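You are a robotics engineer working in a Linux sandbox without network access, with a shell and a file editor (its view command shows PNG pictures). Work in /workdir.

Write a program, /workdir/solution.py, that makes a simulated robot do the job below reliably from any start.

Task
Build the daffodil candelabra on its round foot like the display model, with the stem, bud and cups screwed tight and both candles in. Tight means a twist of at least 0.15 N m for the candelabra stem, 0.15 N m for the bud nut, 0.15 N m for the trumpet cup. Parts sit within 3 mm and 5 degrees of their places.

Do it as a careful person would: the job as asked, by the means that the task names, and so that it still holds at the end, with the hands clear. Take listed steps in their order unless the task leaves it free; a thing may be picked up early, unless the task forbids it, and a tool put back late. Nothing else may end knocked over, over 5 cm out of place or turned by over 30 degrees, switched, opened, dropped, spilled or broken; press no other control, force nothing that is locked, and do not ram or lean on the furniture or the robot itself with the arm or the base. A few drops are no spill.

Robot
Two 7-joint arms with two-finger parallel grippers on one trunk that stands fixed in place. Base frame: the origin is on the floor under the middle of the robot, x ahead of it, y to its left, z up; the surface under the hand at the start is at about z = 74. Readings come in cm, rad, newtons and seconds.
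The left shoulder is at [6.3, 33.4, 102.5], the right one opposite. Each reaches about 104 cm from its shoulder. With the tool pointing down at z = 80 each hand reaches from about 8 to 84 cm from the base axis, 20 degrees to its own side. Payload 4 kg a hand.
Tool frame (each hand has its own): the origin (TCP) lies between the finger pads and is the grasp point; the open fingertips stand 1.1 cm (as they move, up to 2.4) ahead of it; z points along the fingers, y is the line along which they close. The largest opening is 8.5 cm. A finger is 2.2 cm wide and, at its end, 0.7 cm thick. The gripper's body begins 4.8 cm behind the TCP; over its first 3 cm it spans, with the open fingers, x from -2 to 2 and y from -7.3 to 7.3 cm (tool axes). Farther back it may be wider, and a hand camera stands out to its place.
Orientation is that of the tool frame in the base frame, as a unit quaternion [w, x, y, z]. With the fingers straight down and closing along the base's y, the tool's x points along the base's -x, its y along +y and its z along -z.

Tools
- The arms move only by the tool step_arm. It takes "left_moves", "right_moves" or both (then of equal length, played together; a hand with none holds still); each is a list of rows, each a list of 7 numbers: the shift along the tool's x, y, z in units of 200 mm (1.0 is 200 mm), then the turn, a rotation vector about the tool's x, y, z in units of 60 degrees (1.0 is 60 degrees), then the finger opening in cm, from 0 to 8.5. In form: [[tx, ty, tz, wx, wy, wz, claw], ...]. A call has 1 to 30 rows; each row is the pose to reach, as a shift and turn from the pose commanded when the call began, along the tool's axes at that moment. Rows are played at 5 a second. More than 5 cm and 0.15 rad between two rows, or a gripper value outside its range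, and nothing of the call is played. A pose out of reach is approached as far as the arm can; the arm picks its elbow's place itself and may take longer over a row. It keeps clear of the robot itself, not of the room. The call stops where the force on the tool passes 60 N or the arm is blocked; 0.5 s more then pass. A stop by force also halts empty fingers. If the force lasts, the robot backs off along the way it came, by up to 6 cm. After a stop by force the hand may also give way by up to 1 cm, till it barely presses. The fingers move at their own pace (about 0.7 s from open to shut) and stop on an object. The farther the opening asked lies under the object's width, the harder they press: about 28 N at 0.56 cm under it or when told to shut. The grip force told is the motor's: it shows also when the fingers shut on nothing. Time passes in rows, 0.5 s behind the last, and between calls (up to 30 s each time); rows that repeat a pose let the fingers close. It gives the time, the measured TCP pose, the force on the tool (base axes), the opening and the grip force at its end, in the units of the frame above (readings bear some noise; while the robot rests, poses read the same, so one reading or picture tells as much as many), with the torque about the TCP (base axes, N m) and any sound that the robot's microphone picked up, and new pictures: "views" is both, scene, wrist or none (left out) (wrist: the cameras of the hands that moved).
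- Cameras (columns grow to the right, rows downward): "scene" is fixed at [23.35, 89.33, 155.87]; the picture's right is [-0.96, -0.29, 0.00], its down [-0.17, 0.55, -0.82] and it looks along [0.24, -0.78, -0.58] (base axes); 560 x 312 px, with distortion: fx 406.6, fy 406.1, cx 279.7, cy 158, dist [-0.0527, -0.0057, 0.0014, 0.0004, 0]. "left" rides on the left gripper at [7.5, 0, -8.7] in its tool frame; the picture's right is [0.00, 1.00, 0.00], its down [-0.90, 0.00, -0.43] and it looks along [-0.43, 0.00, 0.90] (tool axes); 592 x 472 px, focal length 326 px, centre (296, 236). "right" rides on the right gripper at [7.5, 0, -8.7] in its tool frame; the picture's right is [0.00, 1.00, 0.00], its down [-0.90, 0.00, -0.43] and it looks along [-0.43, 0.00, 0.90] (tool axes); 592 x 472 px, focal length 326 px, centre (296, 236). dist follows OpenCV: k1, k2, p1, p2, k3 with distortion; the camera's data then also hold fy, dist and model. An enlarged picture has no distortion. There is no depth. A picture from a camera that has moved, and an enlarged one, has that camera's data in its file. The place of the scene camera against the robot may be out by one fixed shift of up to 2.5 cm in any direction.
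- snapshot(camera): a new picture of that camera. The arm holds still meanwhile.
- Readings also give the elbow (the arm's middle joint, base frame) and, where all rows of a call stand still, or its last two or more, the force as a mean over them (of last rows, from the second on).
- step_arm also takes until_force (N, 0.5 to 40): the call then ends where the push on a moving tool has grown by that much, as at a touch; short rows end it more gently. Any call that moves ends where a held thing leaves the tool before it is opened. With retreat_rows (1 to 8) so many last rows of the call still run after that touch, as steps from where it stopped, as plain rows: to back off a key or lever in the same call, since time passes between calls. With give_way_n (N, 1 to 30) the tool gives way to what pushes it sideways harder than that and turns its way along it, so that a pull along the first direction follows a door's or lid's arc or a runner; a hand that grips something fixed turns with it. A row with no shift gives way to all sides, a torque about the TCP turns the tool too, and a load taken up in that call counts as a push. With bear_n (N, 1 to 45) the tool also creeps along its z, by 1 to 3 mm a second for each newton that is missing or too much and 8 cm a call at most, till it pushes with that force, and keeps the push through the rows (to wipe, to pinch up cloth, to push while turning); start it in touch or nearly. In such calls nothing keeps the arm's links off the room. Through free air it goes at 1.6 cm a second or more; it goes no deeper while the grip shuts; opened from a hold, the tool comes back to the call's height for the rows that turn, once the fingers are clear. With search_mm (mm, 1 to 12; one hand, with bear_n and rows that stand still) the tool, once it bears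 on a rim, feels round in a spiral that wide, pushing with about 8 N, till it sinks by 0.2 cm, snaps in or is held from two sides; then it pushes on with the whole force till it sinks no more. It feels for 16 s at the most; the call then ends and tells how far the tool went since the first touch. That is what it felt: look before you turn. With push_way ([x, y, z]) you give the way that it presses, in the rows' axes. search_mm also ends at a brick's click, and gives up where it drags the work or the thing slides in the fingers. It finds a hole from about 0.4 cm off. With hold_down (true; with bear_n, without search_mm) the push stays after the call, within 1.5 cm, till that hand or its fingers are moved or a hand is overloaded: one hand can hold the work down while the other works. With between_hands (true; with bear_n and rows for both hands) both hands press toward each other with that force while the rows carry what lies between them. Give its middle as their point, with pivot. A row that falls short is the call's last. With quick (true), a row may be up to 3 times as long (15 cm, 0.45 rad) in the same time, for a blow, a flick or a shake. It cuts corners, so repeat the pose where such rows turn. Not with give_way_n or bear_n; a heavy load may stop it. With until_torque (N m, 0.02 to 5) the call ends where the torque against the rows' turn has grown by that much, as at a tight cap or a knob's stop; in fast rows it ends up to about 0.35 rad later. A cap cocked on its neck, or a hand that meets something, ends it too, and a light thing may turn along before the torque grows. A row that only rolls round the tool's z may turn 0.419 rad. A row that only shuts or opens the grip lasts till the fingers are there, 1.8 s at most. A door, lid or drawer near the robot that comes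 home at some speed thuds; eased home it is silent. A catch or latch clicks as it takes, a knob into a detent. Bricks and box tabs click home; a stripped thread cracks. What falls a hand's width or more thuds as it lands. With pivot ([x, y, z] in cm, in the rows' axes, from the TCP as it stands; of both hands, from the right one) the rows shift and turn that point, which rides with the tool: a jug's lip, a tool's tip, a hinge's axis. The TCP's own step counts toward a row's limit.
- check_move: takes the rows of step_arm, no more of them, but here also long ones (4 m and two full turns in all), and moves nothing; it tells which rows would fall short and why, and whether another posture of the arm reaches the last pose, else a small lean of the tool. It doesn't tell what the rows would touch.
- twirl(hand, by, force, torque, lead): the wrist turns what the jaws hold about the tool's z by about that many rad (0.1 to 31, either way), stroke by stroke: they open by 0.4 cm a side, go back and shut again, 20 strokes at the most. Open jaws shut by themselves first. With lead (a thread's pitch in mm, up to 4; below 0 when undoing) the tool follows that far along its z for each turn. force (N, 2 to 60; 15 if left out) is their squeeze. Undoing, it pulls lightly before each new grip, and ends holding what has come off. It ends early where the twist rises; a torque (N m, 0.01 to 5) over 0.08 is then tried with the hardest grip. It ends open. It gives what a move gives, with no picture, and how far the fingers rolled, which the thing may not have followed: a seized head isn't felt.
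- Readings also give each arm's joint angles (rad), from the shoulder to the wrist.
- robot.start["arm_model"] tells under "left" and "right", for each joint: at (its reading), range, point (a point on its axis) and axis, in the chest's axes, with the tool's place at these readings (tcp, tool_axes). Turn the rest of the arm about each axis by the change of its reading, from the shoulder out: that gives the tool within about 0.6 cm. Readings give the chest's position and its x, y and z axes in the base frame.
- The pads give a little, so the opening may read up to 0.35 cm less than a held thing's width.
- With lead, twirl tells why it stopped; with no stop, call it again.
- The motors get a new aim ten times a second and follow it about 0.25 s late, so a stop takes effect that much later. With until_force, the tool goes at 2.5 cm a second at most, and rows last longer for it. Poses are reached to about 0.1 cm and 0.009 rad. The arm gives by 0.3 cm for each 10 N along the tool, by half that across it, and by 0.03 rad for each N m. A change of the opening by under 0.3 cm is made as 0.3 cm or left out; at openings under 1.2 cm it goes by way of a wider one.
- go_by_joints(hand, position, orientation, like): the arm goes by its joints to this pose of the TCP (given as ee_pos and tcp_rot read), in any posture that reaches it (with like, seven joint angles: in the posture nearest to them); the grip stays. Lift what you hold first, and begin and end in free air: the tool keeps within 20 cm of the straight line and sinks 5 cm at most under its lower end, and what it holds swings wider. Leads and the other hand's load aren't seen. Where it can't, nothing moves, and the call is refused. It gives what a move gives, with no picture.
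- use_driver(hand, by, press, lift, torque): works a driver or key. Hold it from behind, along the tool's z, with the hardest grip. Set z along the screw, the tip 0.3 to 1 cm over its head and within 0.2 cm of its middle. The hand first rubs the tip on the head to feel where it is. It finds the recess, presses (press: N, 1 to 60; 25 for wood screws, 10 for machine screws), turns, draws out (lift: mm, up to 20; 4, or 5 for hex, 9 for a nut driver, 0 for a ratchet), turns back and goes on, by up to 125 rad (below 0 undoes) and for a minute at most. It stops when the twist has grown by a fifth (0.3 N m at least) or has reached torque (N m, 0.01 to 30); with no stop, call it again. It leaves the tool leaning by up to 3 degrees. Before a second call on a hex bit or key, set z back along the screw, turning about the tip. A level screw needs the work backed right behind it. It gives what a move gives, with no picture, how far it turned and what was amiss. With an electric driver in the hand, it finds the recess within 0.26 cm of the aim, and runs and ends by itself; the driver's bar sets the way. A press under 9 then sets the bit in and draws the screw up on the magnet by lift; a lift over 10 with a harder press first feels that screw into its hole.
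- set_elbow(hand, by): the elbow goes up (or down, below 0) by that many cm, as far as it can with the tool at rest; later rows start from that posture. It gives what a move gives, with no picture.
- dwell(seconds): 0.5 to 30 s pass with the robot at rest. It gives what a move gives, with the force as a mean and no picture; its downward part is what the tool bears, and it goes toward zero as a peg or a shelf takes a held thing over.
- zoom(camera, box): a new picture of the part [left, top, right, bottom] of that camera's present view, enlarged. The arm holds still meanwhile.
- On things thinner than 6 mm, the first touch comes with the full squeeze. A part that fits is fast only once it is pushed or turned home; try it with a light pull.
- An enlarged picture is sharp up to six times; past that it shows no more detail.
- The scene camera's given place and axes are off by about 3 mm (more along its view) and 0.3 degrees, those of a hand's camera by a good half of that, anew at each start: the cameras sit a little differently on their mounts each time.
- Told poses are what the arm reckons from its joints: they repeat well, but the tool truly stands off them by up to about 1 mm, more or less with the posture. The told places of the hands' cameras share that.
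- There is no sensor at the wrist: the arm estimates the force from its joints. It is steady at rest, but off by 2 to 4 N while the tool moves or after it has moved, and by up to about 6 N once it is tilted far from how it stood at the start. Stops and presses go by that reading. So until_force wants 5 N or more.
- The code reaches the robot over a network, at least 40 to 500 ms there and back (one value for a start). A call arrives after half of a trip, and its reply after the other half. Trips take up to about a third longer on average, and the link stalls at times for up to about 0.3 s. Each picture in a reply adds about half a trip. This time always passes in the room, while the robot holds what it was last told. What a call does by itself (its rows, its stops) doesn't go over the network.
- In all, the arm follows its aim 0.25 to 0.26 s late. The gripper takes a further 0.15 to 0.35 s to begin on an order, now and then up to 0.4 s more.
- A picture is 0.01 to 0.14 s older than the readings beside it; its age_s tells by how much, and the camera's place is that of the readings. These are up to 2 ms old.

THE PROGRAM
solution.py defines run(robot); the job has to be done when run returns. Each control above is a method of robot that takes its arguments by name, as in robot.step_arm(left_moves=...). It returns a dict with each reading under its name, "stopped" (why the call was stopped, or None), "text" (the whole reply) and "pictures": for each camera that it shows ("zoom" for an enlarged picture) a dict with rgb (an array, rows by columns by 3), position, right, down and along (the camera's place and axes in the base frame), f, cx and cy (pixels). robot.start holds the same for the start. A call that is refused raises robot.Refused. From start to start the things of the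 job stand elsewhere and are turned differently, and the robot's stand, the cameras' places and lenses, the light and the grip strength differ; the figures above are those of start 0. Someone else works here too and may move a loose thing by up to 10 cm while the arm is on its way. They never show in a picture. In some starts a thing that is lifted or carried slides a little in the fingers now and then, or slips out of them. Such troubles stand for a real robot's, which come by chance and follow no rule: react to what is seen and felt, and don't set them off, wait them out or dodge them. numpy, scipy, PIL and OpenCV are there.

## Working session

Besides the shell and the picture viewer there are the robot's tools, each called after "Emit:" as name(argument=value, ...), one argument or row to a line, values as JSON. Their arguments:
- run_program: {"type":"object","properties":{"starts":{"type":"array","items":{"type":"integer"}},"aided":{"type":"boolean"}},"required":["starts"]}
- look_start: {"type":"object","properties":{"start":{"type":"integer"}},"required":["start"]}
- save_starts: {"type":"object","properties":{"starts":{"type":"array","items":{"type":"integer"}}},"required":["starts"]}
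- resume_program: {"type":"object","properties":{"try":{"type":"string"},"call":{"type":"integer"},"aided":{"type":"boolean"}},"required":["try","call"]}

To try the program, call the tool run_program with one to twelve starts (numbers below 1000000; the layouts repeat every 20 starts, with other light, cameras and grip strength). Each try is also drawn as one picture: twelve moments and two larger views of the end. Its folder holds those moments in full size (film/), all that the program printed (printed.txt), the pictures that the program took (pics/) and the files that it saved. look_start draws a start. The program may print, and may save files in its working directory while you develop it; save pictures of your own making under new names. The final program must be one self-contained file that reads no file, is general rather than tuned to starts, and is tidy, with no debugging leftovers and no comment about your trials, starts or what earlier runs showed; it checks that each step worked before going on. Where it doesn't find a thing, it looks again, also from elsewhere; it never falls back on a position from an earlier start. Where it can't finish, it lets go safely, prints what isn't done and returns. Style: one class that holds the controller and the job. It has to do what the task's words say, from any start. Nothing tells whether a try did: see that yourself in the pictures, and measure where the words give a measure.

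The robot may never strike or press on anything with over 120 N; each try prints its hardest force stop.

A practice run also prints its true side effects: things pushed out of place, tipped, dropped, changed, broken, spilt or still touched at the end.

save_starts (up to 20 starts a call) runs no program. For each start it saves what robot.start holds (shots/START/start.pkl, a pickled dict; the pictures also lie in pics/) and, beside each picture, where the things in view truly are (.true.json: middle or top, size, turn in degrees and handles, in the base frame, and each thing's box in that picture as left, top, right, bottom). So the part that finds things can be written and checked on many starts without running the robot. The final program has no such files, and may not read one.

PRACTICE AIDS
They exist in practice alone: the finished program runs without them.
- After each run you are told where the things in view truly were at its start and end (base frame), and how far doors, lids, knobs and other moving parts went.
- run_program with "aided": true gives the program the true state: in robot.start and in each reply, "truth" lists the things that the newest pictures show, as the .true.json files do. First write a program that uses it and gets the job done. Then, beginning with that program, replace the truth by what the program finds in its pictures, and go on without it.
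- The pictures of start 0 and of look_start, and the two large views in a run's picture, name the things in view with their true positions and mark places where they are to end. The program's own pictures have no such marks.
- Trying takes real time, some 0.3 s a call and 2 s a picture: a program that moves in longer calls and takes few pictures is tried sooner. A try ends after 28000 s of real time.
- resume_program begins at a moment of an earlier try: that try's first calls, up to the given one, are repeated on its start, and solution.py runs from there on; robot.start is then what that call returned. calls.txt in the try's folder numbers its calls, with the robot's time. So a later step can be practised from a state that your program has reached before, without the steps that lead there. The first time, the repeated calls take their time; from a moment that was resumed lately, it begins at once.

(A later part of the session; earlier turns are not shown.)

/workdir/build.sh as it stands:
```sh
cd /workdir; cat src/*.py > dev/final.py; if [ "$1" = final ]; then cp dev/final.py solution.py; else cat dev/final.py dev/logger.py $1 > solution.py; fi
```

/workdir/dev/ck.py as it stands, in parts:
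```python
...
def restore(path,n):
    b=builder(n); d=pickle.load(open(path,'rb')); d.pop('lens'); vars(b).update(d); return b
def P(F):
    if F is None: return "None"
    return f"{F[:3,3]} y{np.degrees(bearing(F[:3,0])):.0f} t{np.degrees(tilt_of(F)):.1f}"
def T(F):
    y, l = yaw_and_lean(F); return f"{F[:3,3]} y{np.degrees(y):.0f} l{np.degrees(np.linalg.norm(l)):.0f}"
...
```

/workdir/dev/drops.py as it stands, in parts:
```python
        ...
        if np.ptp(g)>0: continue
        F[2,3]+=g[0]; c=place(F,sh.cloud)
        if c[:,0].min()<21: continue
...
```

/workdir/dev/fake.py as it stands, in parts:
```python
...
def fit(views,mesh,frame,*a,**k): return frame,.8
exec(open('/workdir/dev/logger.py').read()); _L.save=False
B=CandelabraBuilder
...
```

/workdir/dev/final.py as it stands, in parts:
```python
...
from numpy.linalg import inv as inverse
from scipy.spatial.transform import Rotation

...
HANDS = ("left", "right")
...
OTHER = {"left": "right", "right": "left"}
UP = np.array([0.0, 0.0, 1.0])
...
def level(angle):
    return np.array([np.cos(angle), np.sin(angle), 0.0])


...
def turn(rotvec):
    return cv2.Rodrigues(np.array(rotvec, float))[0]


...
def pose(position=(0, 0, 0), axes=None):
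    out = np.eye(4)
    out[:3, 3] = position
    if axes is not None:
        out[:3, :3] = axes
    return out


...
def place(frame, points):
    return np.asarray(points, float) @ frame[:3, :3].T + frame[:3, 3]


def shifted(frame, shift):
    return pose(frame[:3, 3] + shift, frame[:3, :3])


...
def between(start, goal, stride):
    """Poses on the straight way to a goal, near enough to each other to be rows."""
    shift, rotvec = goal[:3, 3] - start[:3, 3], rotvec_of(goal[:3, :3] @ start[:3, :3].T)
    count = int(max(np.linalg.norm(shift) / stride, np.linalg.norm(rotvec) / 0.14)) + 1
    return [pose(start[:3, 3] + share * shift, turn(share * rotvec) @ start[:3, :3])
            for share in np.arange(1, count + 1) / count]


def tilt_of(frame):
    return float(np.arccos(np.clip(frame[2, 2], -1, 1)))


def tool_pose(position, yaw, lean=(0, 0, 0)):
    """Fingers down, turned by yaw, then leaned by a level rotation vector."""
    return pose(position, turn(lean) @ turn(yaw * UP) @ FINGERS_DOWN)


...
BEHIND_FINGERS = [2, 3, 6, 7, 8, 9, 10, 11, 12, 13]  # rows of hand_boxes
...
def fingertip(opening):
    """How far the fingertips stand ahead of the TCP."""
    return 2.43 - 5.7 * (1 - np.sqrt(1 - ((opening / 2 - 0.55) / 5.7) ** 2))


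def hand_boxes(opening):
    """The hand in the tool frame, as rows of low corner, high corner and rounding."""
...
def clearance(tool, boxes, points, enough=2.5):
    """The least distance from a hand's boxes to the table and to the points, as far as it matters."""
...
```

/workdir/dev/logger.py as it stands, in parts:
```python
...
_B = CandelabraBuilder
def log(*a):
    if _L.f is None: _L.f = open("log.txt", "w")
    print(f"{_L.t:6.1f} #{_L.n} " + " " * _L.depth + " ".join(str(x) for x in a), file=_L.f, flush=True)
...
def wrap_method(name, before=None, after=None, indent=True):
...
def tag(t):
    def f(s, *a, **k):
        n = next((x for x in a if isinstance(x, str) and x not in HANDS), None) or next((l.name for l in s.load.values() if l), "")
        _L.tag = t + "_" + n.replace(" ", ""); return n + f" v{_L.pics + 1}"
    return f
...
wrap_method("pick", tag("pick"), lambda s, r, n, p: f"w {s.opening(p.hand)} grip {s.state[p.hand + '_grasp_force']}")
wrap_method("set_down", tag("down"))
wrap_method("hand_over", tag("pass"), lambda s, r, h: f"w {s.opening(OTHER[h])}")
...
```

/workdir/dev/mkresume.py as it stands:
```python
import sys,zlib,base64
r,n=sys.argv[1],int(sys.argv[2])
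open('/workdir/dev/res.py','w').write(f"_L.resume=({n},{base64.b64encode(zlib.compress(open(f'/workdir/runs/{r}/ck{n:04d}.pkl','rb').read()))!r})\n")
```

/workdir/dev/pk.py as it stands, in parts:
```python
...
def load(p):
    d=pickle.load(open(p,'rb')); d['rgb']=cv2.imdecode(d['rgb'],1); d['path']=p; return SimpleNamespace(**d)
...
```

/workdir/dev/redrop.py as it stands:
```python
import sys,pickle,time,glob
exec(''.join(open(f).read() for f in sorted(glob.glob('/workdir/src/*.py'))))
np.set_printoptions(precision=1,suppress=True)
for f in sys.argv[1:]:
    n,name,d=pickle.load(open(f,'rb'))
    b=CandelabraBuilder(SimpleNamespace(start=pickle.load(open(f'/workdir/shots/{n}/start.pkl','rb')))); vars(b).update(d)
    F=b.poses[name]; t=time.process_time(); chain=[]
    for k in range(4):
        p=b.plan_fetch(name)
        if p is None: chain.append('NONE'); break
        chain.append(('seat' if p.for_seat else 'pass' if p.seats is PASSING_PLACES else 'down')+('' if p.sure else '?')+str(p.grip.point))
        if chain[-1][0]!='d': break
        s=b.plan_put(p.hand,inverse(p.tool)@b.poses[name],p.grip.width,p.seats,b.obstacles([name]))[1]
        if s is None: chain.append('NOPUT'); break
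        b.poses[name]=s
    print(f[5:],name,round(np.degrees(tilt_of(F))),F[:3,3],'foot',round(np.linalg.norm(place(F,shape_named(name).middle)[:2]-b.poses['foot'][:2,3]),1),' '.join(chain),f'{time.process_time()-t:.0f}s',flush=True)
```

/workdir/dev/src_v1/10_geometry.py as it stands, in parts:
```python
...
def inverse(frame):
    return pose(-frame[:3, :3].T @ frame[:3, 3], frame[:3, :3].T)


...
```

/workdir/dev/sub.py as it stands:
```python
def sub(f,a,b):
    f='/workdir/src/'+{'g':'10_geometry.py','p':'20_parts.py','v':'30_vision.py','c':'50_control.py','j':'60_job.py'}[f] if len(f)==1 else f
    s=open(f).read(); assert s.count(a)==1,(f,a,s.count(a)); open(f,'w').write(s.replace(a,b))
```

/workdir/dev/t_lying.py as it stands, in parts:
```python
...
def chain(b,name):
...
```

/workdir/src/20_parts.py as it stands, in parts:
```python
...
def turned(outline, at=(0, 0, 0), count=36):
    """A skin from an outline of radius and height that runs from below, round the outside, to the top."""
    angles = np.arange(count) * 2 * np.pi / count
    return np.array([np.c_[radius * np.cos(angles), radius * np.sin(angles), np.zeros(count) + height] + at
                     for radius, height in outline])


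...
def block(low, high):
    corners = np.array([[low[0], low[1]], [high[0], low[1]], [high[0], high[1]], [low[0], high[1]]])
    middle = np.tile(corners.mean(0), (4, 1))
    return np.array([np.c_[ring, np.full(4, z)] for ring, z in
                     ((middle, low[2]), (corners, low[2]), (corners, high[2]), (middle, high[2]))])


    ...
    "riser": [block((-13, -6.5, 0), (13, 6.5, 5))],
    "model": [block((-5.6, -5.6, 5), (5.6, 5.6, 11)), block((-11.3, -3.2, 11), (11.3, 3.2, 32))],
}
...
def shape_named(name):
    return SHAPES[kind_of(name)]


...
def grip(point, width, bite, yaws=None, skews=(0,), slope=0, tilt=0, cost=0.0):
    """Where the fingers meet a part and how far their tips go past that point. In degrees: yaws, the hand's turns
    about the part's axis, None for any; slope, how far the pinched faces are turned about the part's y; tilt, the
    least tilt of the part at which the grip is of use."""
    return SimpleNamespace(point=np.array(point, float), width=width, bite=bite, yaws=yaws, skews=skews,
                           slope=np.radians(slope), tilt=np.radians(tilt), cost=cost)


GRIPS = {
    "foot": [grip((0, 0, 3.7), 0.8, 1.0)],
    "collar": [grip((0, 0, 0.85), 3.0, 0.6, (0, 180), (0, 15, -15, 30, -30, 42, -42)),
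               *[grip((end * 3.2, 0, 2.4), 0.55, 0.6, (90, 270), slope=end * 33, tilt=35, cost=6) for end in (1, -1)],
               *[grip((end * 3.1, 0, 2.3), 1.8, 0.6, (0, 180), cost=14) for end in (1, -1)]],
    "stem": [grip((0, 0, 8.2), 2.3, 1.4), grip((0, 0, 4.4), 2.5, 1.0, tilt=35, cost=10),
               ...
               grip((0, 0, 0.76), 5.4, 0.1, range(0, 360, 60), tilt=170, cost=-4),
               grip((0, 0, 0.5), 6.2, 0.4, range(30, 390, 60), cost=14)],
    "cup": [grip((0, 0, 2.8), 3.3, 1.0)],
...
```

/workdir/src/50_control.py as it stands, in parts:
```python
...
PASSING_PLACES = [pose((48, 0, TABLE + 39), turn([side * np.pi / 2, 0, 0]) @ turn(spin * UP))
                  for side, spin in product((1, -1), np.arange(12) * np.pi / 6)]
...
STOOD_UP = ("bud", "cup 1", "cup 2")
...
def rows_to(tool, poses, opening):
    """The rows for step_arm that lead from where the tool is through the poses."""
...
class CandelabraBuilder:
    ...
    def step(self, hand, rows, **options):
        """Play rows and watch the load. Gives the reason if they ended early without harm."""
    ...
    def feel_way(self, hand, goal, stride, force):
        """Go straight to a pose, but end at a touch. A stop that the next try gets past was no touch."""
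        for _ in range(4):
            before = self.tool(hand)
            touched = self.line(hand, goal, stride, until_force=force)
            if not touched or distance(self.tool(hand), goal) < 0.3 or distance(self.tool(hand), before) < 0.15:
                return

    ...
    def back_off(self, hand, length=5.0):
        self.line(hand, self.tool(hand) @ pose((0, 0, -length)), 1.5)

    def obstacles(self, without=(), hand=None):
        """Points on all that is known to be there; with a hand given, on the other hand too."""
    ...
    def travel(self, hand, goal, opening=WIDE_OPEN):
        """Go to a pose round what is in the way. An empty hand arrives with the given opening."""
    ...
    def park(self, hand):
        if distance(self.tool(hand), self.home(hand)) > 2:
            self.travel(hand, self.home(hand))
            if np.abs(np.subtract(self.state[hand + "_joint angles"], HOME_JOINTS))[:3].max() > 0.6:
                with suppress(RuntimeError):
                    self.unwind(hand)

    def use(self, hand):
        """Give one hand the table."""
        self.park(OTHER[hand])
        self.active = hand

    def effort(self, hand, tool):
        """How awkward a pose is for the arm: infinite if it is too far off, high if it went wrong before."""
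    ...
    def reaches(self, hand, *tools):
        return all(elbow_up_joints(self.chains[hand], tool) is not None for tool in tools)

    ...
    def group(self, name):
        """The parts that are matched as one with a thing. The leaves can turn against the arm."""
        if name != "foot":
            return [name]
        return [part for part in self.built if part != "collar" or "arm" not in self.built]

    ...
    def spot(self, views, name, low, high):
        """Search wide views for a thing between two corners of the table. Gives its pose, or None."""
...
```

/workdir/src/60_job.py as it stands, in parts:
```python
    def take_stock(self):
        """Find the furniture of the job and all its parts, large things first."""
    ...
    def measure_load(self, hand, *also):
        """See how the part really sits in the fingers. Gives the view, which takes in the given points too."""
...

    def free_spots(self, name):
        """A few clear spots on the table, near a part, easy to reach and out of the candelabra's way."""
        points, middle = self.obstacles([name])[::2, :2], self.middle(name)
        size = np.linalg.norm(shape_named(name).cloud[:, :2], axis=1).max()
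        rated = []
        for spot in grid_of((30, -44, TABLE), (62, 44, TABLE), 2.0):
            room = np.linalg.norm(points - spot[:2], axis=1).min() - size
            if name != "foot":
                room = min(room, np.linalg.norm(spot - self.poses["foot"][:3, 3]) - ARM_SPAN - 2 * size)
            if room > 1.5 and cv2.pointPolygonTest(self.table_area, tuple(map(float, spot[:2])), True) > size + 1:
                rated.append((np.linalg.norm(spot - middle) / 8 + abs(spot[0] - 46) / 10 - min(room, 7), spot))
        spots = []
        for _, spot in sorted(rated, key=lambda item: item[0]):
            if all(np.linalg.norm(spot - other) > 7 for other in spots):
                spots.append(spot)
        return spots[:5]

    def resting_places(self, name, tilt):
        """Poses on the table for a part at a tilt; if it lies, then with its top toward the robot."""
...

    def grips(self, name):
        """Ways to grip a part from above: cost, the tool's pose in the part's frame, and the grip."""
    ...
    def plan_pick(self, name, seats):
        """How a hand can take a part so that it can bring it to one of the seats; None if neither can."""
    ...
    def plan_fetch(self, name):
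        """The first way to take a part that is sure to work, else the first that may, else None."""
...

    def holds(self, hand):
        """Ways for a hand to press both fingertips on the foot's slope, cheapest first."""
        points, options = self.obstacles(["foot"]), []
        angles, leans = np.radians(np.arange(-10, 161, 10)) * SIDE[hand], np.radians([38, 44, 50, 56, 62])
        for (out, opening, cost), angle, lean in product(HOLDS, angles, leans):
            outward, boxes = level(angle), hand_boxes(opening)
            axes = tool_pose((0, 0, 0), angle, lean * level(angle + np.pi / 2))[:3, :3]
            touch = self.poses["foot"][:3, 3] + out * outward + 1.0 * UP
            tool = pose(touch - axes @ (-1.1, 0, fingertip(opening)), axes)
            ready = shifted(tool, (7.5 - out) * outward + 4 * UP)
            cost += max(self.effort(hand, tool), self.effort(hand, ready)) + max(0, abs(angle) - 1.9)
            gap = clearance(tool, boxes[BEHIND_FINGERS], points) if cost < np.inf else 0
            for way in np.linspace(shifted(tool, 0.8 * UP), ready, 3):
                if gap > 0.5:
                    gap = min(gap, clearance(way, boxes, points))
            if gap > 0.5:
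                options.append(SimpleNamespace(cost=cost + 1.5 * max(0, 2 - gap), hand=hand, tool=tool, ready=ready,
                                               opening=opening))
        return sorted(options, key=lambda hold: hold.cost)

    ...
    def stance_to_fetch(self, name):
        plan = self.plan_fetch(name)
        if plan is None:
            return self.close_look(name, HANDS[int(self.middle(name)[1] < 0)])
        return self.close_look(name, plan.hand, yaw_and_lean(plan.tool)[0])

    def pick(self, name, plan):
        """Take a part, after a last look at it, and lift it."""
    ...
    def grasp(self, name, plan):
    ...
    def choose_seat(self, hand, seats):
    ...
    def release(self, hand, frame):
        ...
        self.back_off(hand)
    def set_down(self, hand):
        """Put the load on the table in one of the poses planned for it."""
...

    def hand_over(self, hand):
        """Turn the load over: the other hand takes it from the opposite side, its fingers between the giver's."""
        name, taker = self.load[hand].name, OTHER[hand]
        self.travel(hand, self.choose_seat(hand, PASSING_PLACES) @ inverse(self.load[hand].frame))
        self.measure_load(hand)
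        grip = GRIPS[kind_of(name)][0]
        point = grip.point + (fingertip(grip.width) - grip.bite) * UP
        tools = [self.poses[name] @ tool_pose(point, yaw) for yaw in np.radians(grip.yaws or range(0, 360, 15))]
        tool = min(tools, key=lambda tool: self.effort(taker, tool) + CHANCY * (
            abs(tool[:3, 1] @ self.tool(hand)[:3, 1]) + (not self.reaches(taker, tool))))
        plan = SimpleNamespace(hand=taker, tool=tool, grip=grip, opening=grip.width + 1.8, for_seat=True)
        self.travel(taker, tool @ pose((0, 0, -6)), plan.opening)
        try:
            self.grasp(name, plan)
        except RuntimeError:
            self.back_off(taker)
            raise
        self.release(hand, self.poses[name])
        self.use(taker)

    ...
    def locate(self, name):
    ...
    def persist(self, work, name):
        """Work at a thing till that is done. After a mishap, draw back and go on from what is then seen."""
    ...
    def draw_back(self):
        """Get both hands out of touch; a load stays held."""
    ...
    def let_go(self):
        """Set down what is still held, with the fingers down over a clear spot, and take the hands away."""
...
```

```bash
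cd /workdir && cat > /tmp/e2.py <<'EOF'
exec(open('/workdir/dev/sub.py').read())
sub('p','grip((0, 0, 0.5), 6.2, 0.4, range(30, 390, 60), cost=14)','grip((0, 0, 0.5), 6.2, 0.35, range(30, 390, 60), cost=28)')
sub('j','''            if name != "foot":
                room = min(room''','''            if name in STOOD_UP:
                room = min(room''')
sub('j','''        plan = SimpleNamespace(hand=taker, tool=tool, grip=grip, opening=grip.width + 1.8, for_seat=True)
''','''        plan = SimpleNamespace(hand=taker, tool=tool, grip=grip, opening=grip.width + 1.8,
                               for_seat=name not in STOOD_UP, seats=self.resting_places(name, 0))
''')
EOF
python /tmp/e2.py; sed -i 's/F\[2,3\]+=g\[0\]; c=/F[2,3]+=g[0]+.18*(rest==180 and kind_of(name)=="petals"); c=/' dev/drops.py
sed -i 's/    F=b.poses\[name\]; t=/    b.poses[name][2,3]+=.18*(kind_of(name)=="petals" and tilt_of(b.poses[name])>3 and "drop_1_" in f); F=b.poses[name]; t=/' dev/redrop.py
for k in 271 259 145 318 371 155 223 44 185 103 123 212 263 368; do echo /tmp/drop_1_$k.pkl; done | OMP_NUM_THREADS=1 xargs -P2 -n 7 python dev/redrop.py | sort -k2
python dev/mkresume.py 027_start142 128 && bash build.sh dev/res.py
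```

```text
drop_1_271.pkl collar 113 [39.3 16.3 75.9] foot 18.3 down[3.2 0.  2.4] seat[3.2 0.  2.4] 9s
drop_1_259.pkl collar 113 [51.7  6.  75.9] foot 11.6 down[3.2 0.  2.4] seat[-3.2  0.   2.4] 11s
drop_1_103.pkl petals 1 0 [ 35.6 -19.3  75.4] foot 17.5 seat?[0.  0.  0.5] 5s
drop_1_123.pkl petals 1 0 [ 40.3 -21.2  75.4] foot 16.4 seat?[0.  0.  0.5] 6s
drop_1_212.pkl petals 1 0 [ 48.1 -10.   75.4] foot 24.0 seat?[0.  0.  0.5] 5s
drop_1_368.pkl petals 1 0 [ 66.9 -12.8  74. ] foot 11.5 NONE 7s
drop_1_263.pkl petals 1 0 [51.3 -3.9 74. ] foot 5.8 seat?[0.  0.  0.5] 8s
drop_1_145.pkl petals 1 180 [ 35.5 -12.6  74.7] foot 8.2 NONE 14s
drop_1_318.pkl petals 1 180 [ 37.4 -10.4  74.7] foot 10.7 pass?[0.  0.  0.4] 11s
drop_1_371.pkl petals 1 180 [39.1 -8.5 74.7] foot 9.7 pass?[0.  0.  0.4] 12s
drop_1_155.pkl petals 1 180 [54.5  0.4 74.7] foot 8.5 NONE 14s
drop_1_223.pkl petals 2 180 [30.  -2.  74.7] foot 3.2 NONE 14s
drop_1_44.pkl petals 2 180 [32.3 -7.8 74.7] foot 7.4 pass?[0.  0.  0.4] 13s
drop_1_185.pkl petals 2 180 [50.7  0.9 74.7] foot 9.9 pass?[0.  0.  0.4] 10s
```

Emit:
resume_program(
  try="027_start142",
  call=128,
  aided=true,
)

```text
start 142: the program ran to its end; ended at 573 s after 115 calls; force stops 0; side effects: none; picture: runs/028_start142/film.png
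truly, at the start (base frame, cm): candelabra foot middle [51.4, 13.4, 76.3], turned -180.0 degrees; leaf collar middle [63.1, 9.2, 76.1], turned 92.0 degrees; candelabra arm middle [46.7, 34.4, 78.6], turned -93.0 degrees; petal ring middle [44.4, -10.5, 77.0], turned -109.0 degrees; lilac candle middle [68.7, -3.1, 79.8], turned -96.0 degrees; petal ring middle [41.2, -19.4, 77.0], turned -109.0 degrees; lilac candle middle [68.0, -9.6, 79.8], turned -96.0 degrees; candelabra stem middle [37.6, 42.5, 80.8], turned -93.0 degrees; bud nut middle [40.1, -33.0, 75.3], turned 29.0 degrees; trumpet cup middle [36.2, 6.0, 75.9], turned 160.0 degrees; trumpet cup middle [51.0, -14.1, 77.3], turned -96.0 degrees; parts board middle [46.3, -18.6, 75.5], turned -109.0 degrees; parts board middle [42.2, 34.7, 76.4], turned -93.0 degrees; candle block middle [68.3, -6.3, 75.3], turned -96.0 degrees; finished display model middle [79.2, 20.6, 92.1], turned -93.0 degrees
truly, at the end (base frame, cm): candelabra foot middle [51.4, 13.4, 76.3], turned -180.0 degrees; leaf collar middle [69.5, 16.9, 76.1], turned 91.0 degrees; candelabra arm middle [46.7, 34.4, 78.6], turned -93.0 degrees; petal ring middle [44.4, -10.5, 77.0], turned -109.0 degrees; lilac candle middle [68.7, -3.1, 79.8], turned -96.0 degrees; petal ring middle [41.2, -19.4, 77.0], turned -109.0 degrees; lilac candle middle [68.0, -9.6, 79.8], turned -96.0 degrees; candelabra stem middle [37.6, 42.5, 80.8], turned -93.0 degrees; bud nut middle [58.2, -1.9, 76.1], turned 103.0 degrees; trumpet cup middle [36.2, 6.0, 75.9], turned 160.0 degrees; trumpet cup middle [51.0, -14.1, 77.3], turned -96.0 degrees; parts board middle [42.2, 34.7, 76.4], turned -93.0 degrees; finished display model middle [79.2, 20.6, 92.1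], turned -93.0 degrees
collar: there is no way to grip it
collar: there is no way to grip it
collar: there is no way to grip it
collar: there is no way to grip it
collar: there is no way to grip it
collar: there is no way to grip it
collar: there is no way to grip it
collar: there is no way to grip it
collar: there is no way to grip it
collar: there is no way to grip it
collar: there is no way to grip it
collar: there is no way to grip it
collar: there is no way to grip it
collar: there is no way to grip it
Stopped: collar: there is no way to grip it
Not done: collar, stem, arm, bud, petals 1, cup 1, petals 2, cup 2, candle 1, candle 2
```

```bash
cd /workdir && cat > /tmp/d1.py <<'EOF'
exec(open('/workdir/dev/ck.py').read())
b=restore('/workdir/runs/027_start142/ck0136.pkl',2)
name='collar'
b.poses[name][2,3]=74
print(P(b.poses['riser']),P(b.poses[name]))
frame,points=b.poses[name],b.obstacles([name])
own=place(frame,shape_named(name).cloud)
rows=[]
for cost,in_part,grip in b.grips(name):
    if grip.width>2: continue
    tool=frame@in_part
    for play in (1.8,1.0):
        boxes=hand_boxes(grip.width+play)
        gap=min(clearance(tool@pose((0,0,-back)),boxes,points)+.1*back for back in (0,2,4.5))
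        if gap>.5: break
    gap2=min(clearance(shifted(tool,l*UP),hand_boxes(grip.width),points) for l in (0,3.5))
    each=[round(clearance(tool,boxes[k:k+1],points),1) for k in range(14)]
    rows.append((round(min(gap,gap2),2),round(clearance(tool,boxes[BEHIND_FINGERS],own),2),round(cost,1),T(tool),[round(float(b.effort(h,tool)),1) for h in HANDS],[b.reaches(h,tool) for h in HANDS],each))
for r in sorted(rows,key=lambda r:-r[0])[:25]: print(r)
EOF
OMP_NUM_THREADS=1 python /tmp/d1.py
```

```text
[79.298 20.836 73.931] y87 t0.0 [69.478 17.05  74.   ] y91 t0.8
(-0.52, 1.96, np.float64(14.0), '[69.522 13.891 78.074] y91 l1', [0.6, inf], [True, False], [1.7, 2.3, 2.5, 2.5, 0.8, 0.2, 0.1, -0.4, -0.5, 2.3, 1.2, 2.5, 1.3, 2.5])
(-0.52, 1.96, np.float64(14.0), '[69.522 13.891 78.074] y-89 l1', [0.7, inf], [True, False], [0.8, 0.2, 0.1, -0.4, 1.7, 2.3, 2.5, 2.5, -0.5, 2.3, 1.2, 2.5, 1.8, 2.5])
(-0.52, 1.96, np.float64(14.4), '[69.522 13.891 78.074] y91 l1', [0.6, inf], [True, False], [1.7, 2.3, 2.5, 2.5, 0.8, 0.2, 0.1, -0.4, -0.5, 2.3, 1.2, 2.5, 1.3, 2.5])
(-0.52, 1.96, np.float64(14.4), '[69.522 13.891 78.074] y-89 l1', [0.7, inf], [True, False], [0.8, 0.2, 0.1, -0.4, 1.7, 2.3, 2.5, 2.5, -0.5, 2.3, 1.2, 2.5, 1.8, 2.5])
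(-0.52, 2.08, np.float64(14.8), '[69.522 13.889 78.224] y91 l1', [0.6, inf], [True, False], [1.8, 2.4, 2.5, 2.5, 0.8, 0.2, 0.1, -0.4, -0.5, 2.3, 1.2, 2.5, 1.3, 2.5])
(-0.52, 2.08, np.float64(14.8), '[69.522 13.889 78.224] y-89 l1', [0.7, inf], [True, False], [0.8, 0.2, 0.1, -0.4, 1.8, 2.4, 2.5, 2.5, -0.5, 2.3, 1.2, 2.5, 1.8, 2.5])
(-0.52, 2.37, np.float64(39.0), '[69.522 13.883 78.574] y91 l1', [0.6, inf], [True, False], [2.2, 2.5, 2.5, 2.5, 0.8, 0.2, 0.1, -0.4, -0.5, 2.3, 1.2, 2.5, 1.3, 2.5])
(-0.52, 2.37, np.float64(39.0), '[69.522 13.883 78.574] y-89 l1', [0.7, inf], [True, False], [0.8, 0.2, 0.1, -0.4, 2.2, 2.5, 2.5, 2.5, -0.5, 2.3, 1.2, 2.5, 1.8, 2.5])
(-0.56, 1.52, np.float64(42.3), '[69.541 12.567 78.194] y-89 l46', [inf, 1.2], [False, True], [0.6, 0.1, -0.5, -0.0, 1.8, 2.2, 2.5, 2.5, 0.7, 1.8, 2.5, 2.5, 1.7, 2.0])
(-0.64, 1.36, np.float64(16.4), '[69.537 12.852 77.73 ] y-89 l36', [inf, 1.4], [False, True], [0.7, 0.1, -0.6, 0.0, 1.2, 1.7, 2.5, 2.5, -0.4, 2.5, 2.5, 2.5, 1.3, 2.5])
(-0.66, 1.64, np.float64(14.7), '[69.527 13.513 78.029] y91 l13', [0.8, inf], [True, False], [1.5, 2.1, 2.5, 2.5, 0.7, 0.1, 0.1, 0.6, -0.7, 2.1, 1.3, 2.5, 2.5, 2.5])
(-0.66, 1.64, np.float64(14.7), '[69.527 13.513 78.029] y-89 l13', [1.0, inf], [True, False], [0.7, 0.1, 0.1, 0.6, 1.5, 2.1, 2.5, 2.5, -0.7, 2.1, 1.3, 2.5, 1.5, 2.5])
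(-0.66, 1.67, np.float64(15.1), '[69.523 13.806 78.095] y91 l13', [0.8, inf], [True, False], [1.5, 2.1, 2.5, 2.5, 0.8, 0.2, 0.2, 0.4, -0.7, 2.1, 1.2, 2.5, 2.5, 2.5])
(-0.66, 1.67, np.float64(15.1), '[69.523 13.806 78.095] y-89 l13', [1.0, inf], [True, False], [0.8, 0.2, 0.2, 0.4, 1.5, 2.1, 2.5, 2.5, -0.7, 2.1, 1.2, 2.5, 1.5, 2.5])
(-0.66, 1.81, np.float64(15.5), '[69.522 13.919 78.275] y91 l13', [0.8, inf], [True, False], [1.7, 2.3, 2.5, 2.5, 0.8, 0.2, 0.4, 0.4, -0.7, 2.1, 1.2, 2.5, 2.5, 2.5])
(-0.66, 1.81, np.float64(15.5), '[69.522 13.919 78.275] y-89 l13', [0.9, inf], [True, False], [0.8, 0.2, 0.4, 0.4, 1.7, 2.3, 2.5, 2.5, -0.7, 2.1, 1.2, 2.5, 1.5, 2.5])
(-0.66, 2.08, np.float64(39.7), '[69.523 13.841 78.616] y91 l13', [0.8, inf], [True, False], [2.1, 2.5, 2.5, 2.5, 0.8, 0.2, 0.4, 0.4, -0.7, 2.1, 1.2, 2.5, 2.5, 2.5])
(-0.66, 2.08, np.float64(39.7), '[69.523 13.841 78.616] y-89 l13', [1.0, inf], [True, False], [0.8, 0.2, 0.4, 0.4, 2.1, 2.5, 2.5, 2.5, -0.7, 2.1, 1.2, 2.5, 1.5, 2.5])
(-0.67, 1.36, np.float64(16.4), '[69.537 12.852 77.73 ] y91 l36', [inf, 1.5], [False, True], [1.2, 1.7, 2.5, 2.5, 0.7, 0.1, -0.6, 0.0, -0.4, 2.5, 2.5, -0.0, 0.3, 2.5])
(-0.7, 1.33, np.float64(17.3), '[69.54  12.612 77.522] y-89 l46', [inf, 1.2], [False, True], [0.7, 0.1, -0.6, -0.5, 1.1, 1.5, 2.5, 2.5, 0.4, 1.4, 2.5, 2.5, 1.7, 2.0])
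(-0.7, 1.33, np.float64(17.7), '[69.537 12.821 77.738] y-89 l46', [inf, 1.2], [False, True], [0.7, 0.1, -0.6, -0.4, 1.3, 1.7, 2.5, 2.5, 0.7, 1.7, 2.5, 2.5, 1.7, 2.3])
(-0.71, 1.36, np.float64(16.8), '[69.533 13.095 77.905] y91 l36', [inf, 1.6], [False, True], [1.3, 1.8, 2.5, 2.5, 0.7, 0.1, -0.5, 0.2, -0.7, 2.5, 2.5, 0.1, 0.6, 2.5])
(-0.71, 1.36, np.float64(16.8), '[69.533 13.095 77.905] y-89 l36', [inf, 1.4], [False, True], [0.7, 0.1, -0.5, 0.2, 1.3, 1.8, 2.5, 2.5, -0.7, 2.5, 2.5, 2.5, 1.3, 2.5])
(-0.71, 0.27, np.float64(43.2), '[69.459 18.45  78.02 ] y91 l56', [inf, 1.7], [False, True], [1.8, 2.1, 2.5, 2.5, 1.0, 0.4, -0.7, -0.6, -0.2, 2.1, 2.4, 0.3, 2.5, 2.5])
(-0.71, 1.55, np.float64(43.2), '[69.459 18.45  78.02 ] y-89 l56', [inf, 1.6], [False, True], [1.0, 0.4, -0.7, -0.6, 1.8, 2.1, 2.5, 2.5, -0.2, 2.1, 2.4, 2.5, 1.3, 0.9])
```

```bash
cd /workdir && cat > /tmp/e3.py <<'EOF'
exec(open('/workdir/dev/sub.py').read())
sub('p','''    "model": [block((-5.6, -5.6, 5), (5.6, 5.6, 11)), block((-11.3, -3.2, 11), (11.3, 3.2, 32))],''',
'''    "model": [block((-5.6, -5.6, 5), (5.6, 5.6, 6.4)), block((-5.9, -2.6, 6.4), (5.9, 2.6, 15)),
              block((-11.3, -3.3, 15), (11.3, 3.3, 32))],''')
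EOF
python /tmp/e3.py; sed -i 's/    if grip.width>2: continue//' /tmp/d1.py;  cat >> /tmp/d1.py <<'EOF'
p=b.plan_fetch(name); print(p and (T(p.tool),p.hand,p.sure,p.for_seat,p.grip))
EOF
OMP_NUM_THREADS=1 python /tmp/d1.py | sed -n '1,6p;$p'; python - <<'EOF'
import json,glob
for n in range(20):
    for f in sorted(glob.glob(f'/workdir/shots/{n}/pics/*scene*.true.json')):
        d=json.load(open(f)); d=d if isinstance(d,list) else d.get('things',d)
        for t in d:
            if 'model' in t['name']: print(n,{k:v for k,v in t.items() if k not in('box','name')})
EOF
```

```text
[79.298 20.836 73.931] y87 t0.0 [69.478 17.05  74.   ] y91 t0.8
(0.24, -0.55, np.float64(31.8), '[68.402 18.177 76.526] y133 l54', [0.1, inf], [True, False], [0.3, 0.6, 2.1, 2.5, 0.3, 0.7, 0.7, 1.1, 2.1, 2.5, 2.5, 2.5, 2.5, 2.5])
(0.13, -0.56, np.float64(30.9), '[68.614 17.944 76.773] y133 l44', [0.1, inf], [True, False], [0.4, 0.8, 2.5, 2.5, 0.4, 0.6, 0.1, 0.9, 2.0, 2.5, 2.5, 2.5, 2.5, 2.5])
(0.13, -0.56, np.float64(30.9), '[68.614 17.944 76.773] y-47 l44', [0.8, inf], [True, False], [0.4, 0.6, 0.1, 0.9, 0.4, 0.8, 2.5, 2.5, 2.0, 2.5, 2.5, 1.5, 2.5, 2.5])
(0.05, -0.64, np.float64(6.7), '[68.782 17.766 76.523] y133 l44', [0.1, inf], [True, False], [0.1, 0.5, 2.5, 2.5, 0.2, 0.4, 0.1, 0.6, 1.7, 2.5, 2.5, 2.5, 2.5, 2.5])
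(0.05, -0.64, np.float64(6.7), '[68.782 17.766 76.523] y-47 l44', [0.8, inf], [True, False], [0.2, 0.4, 0.1, 0.6, 0.1, 0.5, 2.5, 2.5, 1.7, 2.5, 2.5, 1.2, 2.5, 2.5])
None
0 {'centre': [78.7, -9.9, 92.1], 'size': [22.2, 11.1, 26.2], 'yaw': -112.0, 'tilt': 0, 'foot_top_z': [79.0, 105.2]}
1 {'centre': [71.5, -0.1, 92.1], 'size': [22.2, 11.1, 26.2], 'yaw': -109.0, 'tilt': 0, 'foot_top_z': [79.0, 105.2]}
2 {'centre': [79.2, 20.5, 92.1], 'size': [22.2, 11.1, 26.2], 'yaw': -93.0, 'tilt': 0, 'foot_top_z': [79.0, 105.2]}
3 {'centre': [70.7, -5.5, 92.1], 'size': [22.2, 11.1, 26.2], 'yaw': -110.0, 'tilt': 0, 'foot_top_z': [79.0, 105.2]}
4 {'centre': [70.1, -0.9, 92.1], 'size': [22.2, 11.1, 26.2], 'yaw': -78.0, 'tilt': 0, 'foot_top_z': [79.0, 105.2]}
5 {'centre': [75.1, 19.9, 92.1], 'size': [22.2, 11.1, 26.2], 'yaw': -107.0, 'tilt': 0, 'foot_top_z': [79.0, 105.2]}
6 {'centre': [73.1, -6.9, 92.1], 'size': [22.2, 11.1, 26.2], 'yaw': -92.0, 'tilt': 0, 'foot_top_z': [79.0, 105.2]}
7 {'centre': [72.7, -4.4, 92.1], 'size': [22.2, 11.1, 26.2], 'yaw': -90.0, 'tilt': 0, 'foot_top_z': [79.0, 105.2]}
8 {'centre': [69.7, -15.7, 92.1], 'size': [22.2, 11.1, 26.2], 'yaw': -90.0, 'tilt': 0, 'foot_top_z': [79.0, 105.2]}
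9 {'centre': [69.6, 10.7, 92.1], 'size': [22.2, 11.1, 26.2], 'yaw': -67.0, 'tilt': 0, 'foot_top_z': [79.0, 105.2]}
10 {'centre': [82.8, 1.7, 92.1], 'size': [22.2, 11.1, 26.2], 'yaw': -82.0, 'tilt': 0, 'foot_top_z': [79.0, 105.2]}
11 {'centre': [82.8, -0.9, 92.1], 'size': [22.2, 11.1, 26.2], 'yaw': -91.0, 'tilt': 0, 'foot_top_z': [79.0, 105.2]}
12 {'centre': [83.4, -6.3, 92.1], 'size': [22.2, 11.1, 26.2], 'yaw': -81.0, 'tilt': 0, 'foot_top_z': [79.0, 105.2]}
13 {'centre': [71.8, -3.2, 92.1], 'size': [22.2, 11.1, 26.2], 'yaw': -105.0, 'tilt': 0, 'foot_top_z': [79.0, 105.2]}
14 {'centre': [77.4, -0.3, 92.1], 'size': [22.2, 11.1, 26.2], 'yaw': -94.0, 'tilt': 0, 'foot_top_z': [79.0, 105.2]}
15 {'centre': [71.6, 6.1, 92.1], 'size': [22.2, 11.1, 26.2], 'yaw': -94.0, 'tilt': 0, 'foot_top_z': [79.0, 105.2]}
16 {'centre': [75.9, -8.5, 92.1], 'size': [22.2, 11.1, 26.2], 'yaw': -86.0, 'tilt': 0, 'foot_top_z': [79.0, 105.2]}
17 {'centre': [75.1, 3.1, 92.1], 'size': [22.2, 11.1, 26.2], 'yaw': -108.0, 'tilt': 0, 'foot_top_z': [79.0, 105.2]}
18 {'centre': [81.2, 27.0, 92.1], 'size': [22.2, 11.1, 26.2], 'yaw': -88.0, 'tilt': 0, 'foot_top_z': [79.0, 105.2]}
```

```bash
cd /workdir && sed -i 's/^    tool=frame@in_part/    if grip.width>2: continue\n    tool=frame@in_part/' /tmp/d1.py; OMP_NUM_THREADS=1 python /tmp/d1.py | sed -n '1,14p;$p'
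```

```text
[79.298 20.836 73.931] y87 t0.0 [69.478 17.05  74.   ] y91 t0.8
(-0.29, 2.37, np.float64(39.0), '[69.437 20.082 78.664] y91 l1', [0.4, inf], [True, False], [2.3, 2.5, 2.5, 2.5, 1.1, 0.6, -0.3, 1.1, 0.4, 2.5, 1.5, 2.5, 1.3, 2.5])
(-0.29, 2.37, np.float64(39.0), '[69.437 20.082 78.664] y-89 l1', [0.4, inf], [True, False], [1.1, 0.6, -0.3, 1.1, 2.3, 2.5, 2.5, 2.5, 0.4, 2.5, 1.5, 2.5, 2.1, 2.5])
(-0.33, 2.08, np.float64(39.7), '[69.436 20.124 78.707] y91 l11', [0.2, inf], [True, False], [2.2, 2.5, 2.5, 2.5, 1.1, 0.5, -0.3, 0.8, 0.4, 2.5, 1.8, 2.5, 1.5, 2.5])
(-0.33, 2.08, np.float64(39.7), '[69.436 20.124 78.707] y-89 l11', [0.3, inf], [True, False], [1.1, 0.5, -0.3, 0.8, 2.2, 2.5, 2.5, 2.5, 0.4, 2.5, 1.8, 2.5, 2.2, 2.5])
(-0.37, 2.5, np.float64(39.7), '[69.437 20.04  78.706] y91 l13', [0.6, inf], [True, False], [2.2, 2.5, 2.5, 2.5, 1.1, 0.5, -0.4, 0.7, 0.3, 2.3, 1.1, 2.5, 1.2, 2.5])
(-0.37, 2.5, np.float64(39.7), '[69.437 20.04  78.706] y-89 l13', [0.7, inf], [True, False], [1.1, 0.5, -0.4, 0.7, 2.2, 2.5, 2.5, 2.5, 0.3, 2.3, 1.1, 2.5, 1.8, 2.5])
(-0.44, 1.58, np.float64(41.4), '[69.423 21.046 78.516] y91 l34', [0.2, inf], [True, False], [1.9, 2.4, 2.5, 2.5, 1.1, 0.6, -0.4, -0.2, 0.6, 2.5, 2.5, 2.5, 1.9, 2.5])
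(-0.44, 1.58, np.float64(41.4), '[69.423 21.046 78.516] y-89 l34', [0.2, inf], [True, False], [1.1, 0.6, -0.4, -0.2, 1.9, 2.4, 2.5, 2.5, 0.6, 2.5, 2.5, 2.5, 2.5, 2.5])
(-0.45, 2.39, np.float64(15.5), '[69.523 13.857 78.274] y91 l11', [0.4, inf], [True, False], [1.7, 2.3, 2.5, 2.5, 0.8, 0.2, -0.3, 0.4, 0.2, 2.4, 1.4, 2.5, 1.2, 2.5])
(-0.45, 2.39, np.float64(15.5), '[69.523 13.857 78.274] y-89 l11', [0.4, inf], [True, False], [0.8, 0.2, -0.3, 0.4, 1.7, 2.3, 2.5, 2.5, 0.2, 2.4, 1.4, 2.5, 1.8, 2.5])
(-0.45, 2.5, np.float64(39.7), '[69.522 13.925 78.617] y91 l11', [0.4, inf], [True, False], [2.1, 2.5, 2.5, 2.5, 0.8, 0.2, -0.3, 0.7, 0.2, 2.4, 1.4, 2.5, 1.2, 2.5])
(-0.45, 2.5, np.float64(39.7), '[69.522 13.925 78.617] y-89 l11', [0.4, inf], [True, False], [0.8, 0.2, -0.3, 0.7, 2.1, 2.5, 2.5, 2.5, 0.2, 2.4, 1.4, 2.5, 1.8, 2.5])
(-0.46, 2.26, np.float64(14.7), '[69.517 14.269 78.04 ] y91 l11', [0.3, inf], [True, False], [1.5, 2.1, 2.5, 2.5, 0.8, 0.2, -0.5, 0.1, 0.2, 2.4, 1.5, 2.5, 1.2, 2.5])
None
```

```bash
cd /workdir && cat > /tmp/e3.py <<'EOF'
exec(open('/workdir/dev/sub.py').read())
sub('p','''[block((-5.6, -5.6, 5), (5.6, 5.6, 6.4)), block((-5.9, -2.6, 6.4), (5.9, 2.6, 15)),''',
'''[turned([(5.6, 5), (5.6, 5.4), (2.5, 6.6)], count=16), block((-5.9, -2.5, 6.4), (5.9, 2.5, 15)),''')
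EOF
python /tmp/e3.py; OMP_NUM_THREADS=1 python /tmp/d1.py | sed -n '1,8p;$p'
```

```text
[79.298 20.836 73.931] y87 t0.0 [69.478 17.05  74.   ] y91 t0.8
(0.03, 1.79, np.float64(40.5), '[69.429 20.615 78.654] y91 l23', [0.2, inf], [True, False], [2.0, 2.5, 2.5, 2.5, 1.1, 0.6, 0.2, 0.9, 0.7, 2.5, 2.2, 2.5, 1.7, 2.5])
(0.03, 1.79, np.float64(40.5), '[69.429 20.615 78.654] y-89 l23', [0.2, inf], [True, False], [1.1, 0.6, 0.2, 0.9, 2.0, 2.5, 2.5, 2.5, 0.7, 2.5, 2.2, 2.5, 2.4, 2.5])
(-0.09, 1.64, np.float64(14.7), '[69.431 20.468 78.129] y91 l11', [0.2, inf], [True, False], [1.6, 2.2, 2.5, 2.5, 1.2, 0.6, -0.1, 0.7, 0.6, 2.5, 1.8, 2.5, 1.5, 2.5])
(-0.09, 1.64, np.float64(14.7), '[69.431 20.468 78.129] y-89 l11', [0.3, inf], [True, False], [1.2, 0.6, -0.1, 0.7, 1.6, 2.2, 2.5, 2.5, 0.6, 2.5, 1.8, 2.5, 2.2, 2.5])
(-0.12, 1.67, np.float64(15.1), '[69.435 20.174 78.188] y91 l11', [0.2, inf], [True, False], [1.7, 2.2, 2.5, 2.5, 1.1, 0.5, -0.0, 0.8, 0.5, 2.5, 1.8, 2.5, 1.5, 2.5])
(-0.12, 1.67, np.float64(15.1), '[69.435 20.174 78.188] y-89 l11', [0.3, inf], [True, False], [1.1, 0.5, -0.0, 0.8, 1.7, 2.2, 2.5, 2.5, 0.5, 2.5, 1.8, 2.5, 2.2, 2.5])
(-0.12, 1.81, np.float64(15.5), '[69.437 20.056 78.364] y91 l11', [0.2, inf], [True, False], [1.8, 2.4, 2.5, 2.5, 1.1, 0.5, 0.1, 0.9, 0.5, 2.5, 1.8, 2.5, 1.5, 2.5])
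('[69.431 20.468 78.129] y91 l11', 'left', np.False_, True, namespace(point=array([3.1, 0. , 2.3]), width=1.8, bite=0.6, yaws=(0, 180), skews=(0,), slope=np.float64(0.0), tilt=np.float64(0.0), cost=14))
```

```bash
cd /workdir && cat > /tmp/e4.py <<'EOF'
exec(open('/workdir/dev/sub.py').read())
sub('j','''    def holds(self, hand):''','''    def plan_slide(self, name):
        """A hand, its pose with shut fingers on a part's top, and a shift that takes the part into the open."""
        own, points = place(self.poses[name], shape_named(name).cloud), self.obstacles([name])
        middle, boxes = self.middle(name), hand_boxes(0)
        top = np.r_[middle[:2], own[np.linalg.norm(own[:, :2] - middle[:2], axis=1) < 1.3, 2].max()]
        around = KDTree(points[points[:, 2] > own[:, 2].min() + 0.3])
        ways = [7 * level(angle) for angle in np.arange(16) * np.pi / 8]
        rooms = np.array([[around.query(own + share * way)[0].min() for share in np.linspace(0, 1, 6)] for way in ways])
        clear = [ways[k] for k in np.argsort(-rooms[:, -1]) if rooms[k].min() > min(rooms[k, 0], 0.8) - 0.15]
        turns = product((0, 0.3, -0.3, 0.6, -0.6), np.arange(12) * np.pi / 6)
        tools = [tool_pose(top, yaw, lean * level(yaw + np.pi / 2)) @ pose(
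            (-0.6 * np.sign(lean), 0, -fingertip(0) - 0.5)) for lean, yaw in turns]
        for way, tool, hand in product(clear, tools, HANDS):
            stations = [tool @ pose((0, 0, -4.5)), tool, shifted(tool, way / 2), shifted(tool, way)]
            if (self.effort(hand, tool) < 2 and all(clearance(each, boxes, points) > 0.3 for each in stations)
                    and clearance(tool, boxes[BEHIND_FINGERS], own) > 0.6 and self.reaches(hand, *stations)
                    and self.on_table(middle + way, 0)):
                return hand, tool, way
        raise RuntimeError("there is no way to grip it")

    def holds(self, hand):''')
sub('j','''            if room > 1.5 and cv2.pointPolygonTest(self.table_area, tuple(map(float, spot[:2])), True) > size + 1:''',
'''            if room > 1.5 and self.on_table(spot, size + 1):''')
sub('j','''    def free_spots(self, name):''','''    def on_table(self, spot, margin):
        return cv2.pointPolygonTest(self.table_area, tuple(map(float, spot[:2])), True) > margin

    def free_spots(self, name):''')
sub('j','''            if plan is None:
                raise RuntimeError("there is no way to grip it")
            self.pick(name, plan)
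        hand =''','''            if plan is None:
                return self.slide_out(name)
            self.pick(name, plan)
        hand =''')
sub('j','''    def hand_over(self, hand):''','''    def slide_out(self, name):
        """Draw a part out of a spot too cramped for a grip."""
        hand, tool, way = self.plan_slide(name)
        self.use(hand)
        self.travel(hand, tool @ pose((0, 0, -4.5)), 0)
        self.feel_way(hand, tool, 1.0, 10)
        start = self.tool(hand)
        self.step(hand, rows_to(start, [start] * 8 + between(start, shifted(start, way), 0.5), 0), bear_n=10,
                  push_way=(-start[2, :3]).tolist())
        self.poses[name] = shifted(self.poses[name], way)
        self.back_off(hand)

    def hand_over(self, hand):''')
sub('g','from scipy.spatial.transform','from scipy.spatial import KDTree\nfrom scipy.spatial.transform')
sub('/workdir/dev/logger.py','wrap_method("set_down"','wrap_method("slide_out", tag("slide"))\nwrap_method("plan_slide", None, lambda s, r, n: f"{r[0]} {T(r[1])} {r[2]}")\nwrap_method("set_down"')
EOF
python /tmp/e4.py; cat >> /tmp/d1.py <<'EOF'
t=time.process_time(); r=b.plan_slide(name); print(r[0],T(r[1]),r[2],time.process_time()-t)
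EOF
OMP_NUM_THREADS=1 python /tmp/d1.py | tail -1
python - <<'EOF'
s=open('/workdir/dev/redrop.py').read()
s=s.replace("""        if p is None: chain.append('NONE'); break""","""        if p is None:
            try: h,tl,way=b.plan_slide(name)
            except RuntimeError: chain.append('NONE'); break
            chain.append(f'slide l{np.degrees(np.pi-tilt_of(tl)):.0f} {way}'); b.poses[name]=shifted(b.poses[name],way); continue""")
open('/workdir/dev/redrop.py','w').write(s)
EOF
for k in 175 140 346 145 155 223 368; do echo /tmp/drop_1_$k.pkl; done | OMP_NUM_THREADS=1 xargs -P2 -n 4 python dev/redrop.py | sort -k2
```

```text
left [69.478 17.04  78.288] y30 l0 [-4.95  4.95  0.  ] 0.06556170100000003
drop_1_175.pkl candle 1 90 [55.5 -3.6 75. ] foot 11.3 seat?[0.  0.  7.8] 23s
drop_1_140.pkl candle 1 90 [62.7 -2.6 75. ] foot 11.9 slide l34 [2.7 6.5 0. ] seat?[0.  0.  7.8] 19s
drop_1_346.pkl candle 2 90 [63.  -5.9 75. ] foot 9.9 NONE 30s
drop_1_368.pkl petals 1 0 [ 66.9 -12.8  74. ] foot 11.5 NONE 6s
drop_1_145.pkl petals 1 180 [ 35.5 -12.6  74.7] foot 8.2 NONE 10s
drop_1_155.pkl petals 1 180 [54.5  0.4 74.7] foot 8.5 NONE 14s
drop_1_223.pkl petals 2 180 [30.  -2.  74.7] foot 3.2 NONE 9s
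```

```bash
cd /workdir && cat > /tmp/e5.py <<'EOF'
exec(open('/workdir/dev/sub.py').read())
sub('j','''        turns = product((0, 0.3, -0.3, 0.6, -0.6), np.arange(12) * np.pi / 6)
        tools = [tool_pose(top, yaw, lean * level(yaw + np.pi / 2)) @ pose(
            (-0.6 * np.sign(lean), 0, -fingertip(0) - 0.5)) for lean, yaw in turns]
''','''        tools = [tool_pose(top + 0.5 * UP, yaw, lean * level(yaw + np.pi / 2)) @ pose((np.sign(lean), 0, -fingertip(0)))
                 for lean, yaw in product((0, 0.3, -0.3, 0.6, -0.6, 0.9), np.arange(18) * np.pi / 9)]
''')
EOF
python /tmp/e5.py; for k in 140 346 145 155 223 368; do echo /tmp/drop_1_$k.pkl; done | OMP_NUM_THREADS=1 xargs -P2 -n 3 python dev/redrop.py | sort -k2;  OMP_NUM_THREADS=1 python /tmp/d1.py | tail -1; awk 'length>120' src/*.py
```

```text
drop_1_140.pkl candle 1 90 [62.7 -2.6 75. ] foot 11.9 NONE 11s
drop_1_346.pkl candle 2 90 [63.  -5.9 75. ] foot 9.9 slide l52 [-7.  0.  0.] seat[0.  0.  7.8] 27s
drop_1_368.pkl petals 1 0 [ 66.9 -12.8  74. ] foot 11.5 NONE 6s
drop_1_145.pkl petals 1 180 [ 35.5 -12.6  74.7] foot 8.2 slide l52 [6.5 2.7 0. ] pass?[0.  0.  0.8] 18s
drop_1_155.pkl petals 1 180 [54.5  0.4 74.7] foot 8.5 slide l52 [2.7 6.5 0. ] pass?[0.  0.  0.8] 20s
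drop_1_223.pkl petals 2 180 [30.  -2.  74.7] foot 3.2 NONE 11s
left [69.478 17.04  78.288] y20 l0 [-4.95  4.95  0.  ] 0.03740185499999882
```

```bash
cd /workdir && cat > dev/t_slide.py <<'EOF'

def run(robot):
    try:
        b=_B(robot); b.take_stock()
        def slide(name):
            b.locate(name); a=b.poses[name].copy()
            try: b.slide_out(name)
            except RuntimeError as e: print(name,e); b.draw_back()
            want=b.poses[name].copy(); b.locate(name); print(name,"from",P(a),"to",P(want),"is",P(b.poses[name]))
        slide("collar")
        name="petals 1"; b.locate(name); p=b.plan_pick(name,b.resting_places(name,0)); b.pick(name,p); b.set_down(p.hand)
        slide(name)
        name="cup 1"; b.persist(b.stand_up,name)
        plan=b.plan_pick(name,PASSING_PLACES); b.pick(name,plan); h=plan.hand; taker=OTHER[h]
        b.travel(h,b.choose_seat(h,PASSING_PLACES)@inverse(b.load[h].frame)); b.measure_load(h)
        g=GRIPS["cup"][0]; F=b.poses[name]
        tools=[F@pose(g.point-(fingertip(3.3)-0.5)*UP,turn(y*UP)) for y in np.radians(range(0,360,15))]
        tool=min(tools,key=lambda t:b.effort(taker,t)+25*(abs(t[:3,1]@b.tool(h)[:3,1])+(not b.reaches(taker,t))))
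        spots=b.free_spots(name)
        p=SimpleNamespace(hand=taker,tool=tool,grip=g,opening=5.1,for_seat=False,seats=[pose(s+3.8*UP,turn(y*UP)@turn([np.pi,0,0])) for s in spots for y in np.arange(12)*np.pi/6])
        b.travel(taker,tool@pose((0,0,-6)),5.1); b.grasp(name,p); b.release(h,b.poses[name]); b.use(taker)
        b.set_down(taker); b.park(taker)
        print("upturned",P(b.poses[name]))
        b.persist(b.stand_up,name); print(P(b.poses[name]))
        b.let_go()
    except Exception:
        log(traceback.format_exc()); print("CRASH", traceback.format_exc()[-400:])
EOF
bash build.sh dev/res.py
```

```text
(no output)
```

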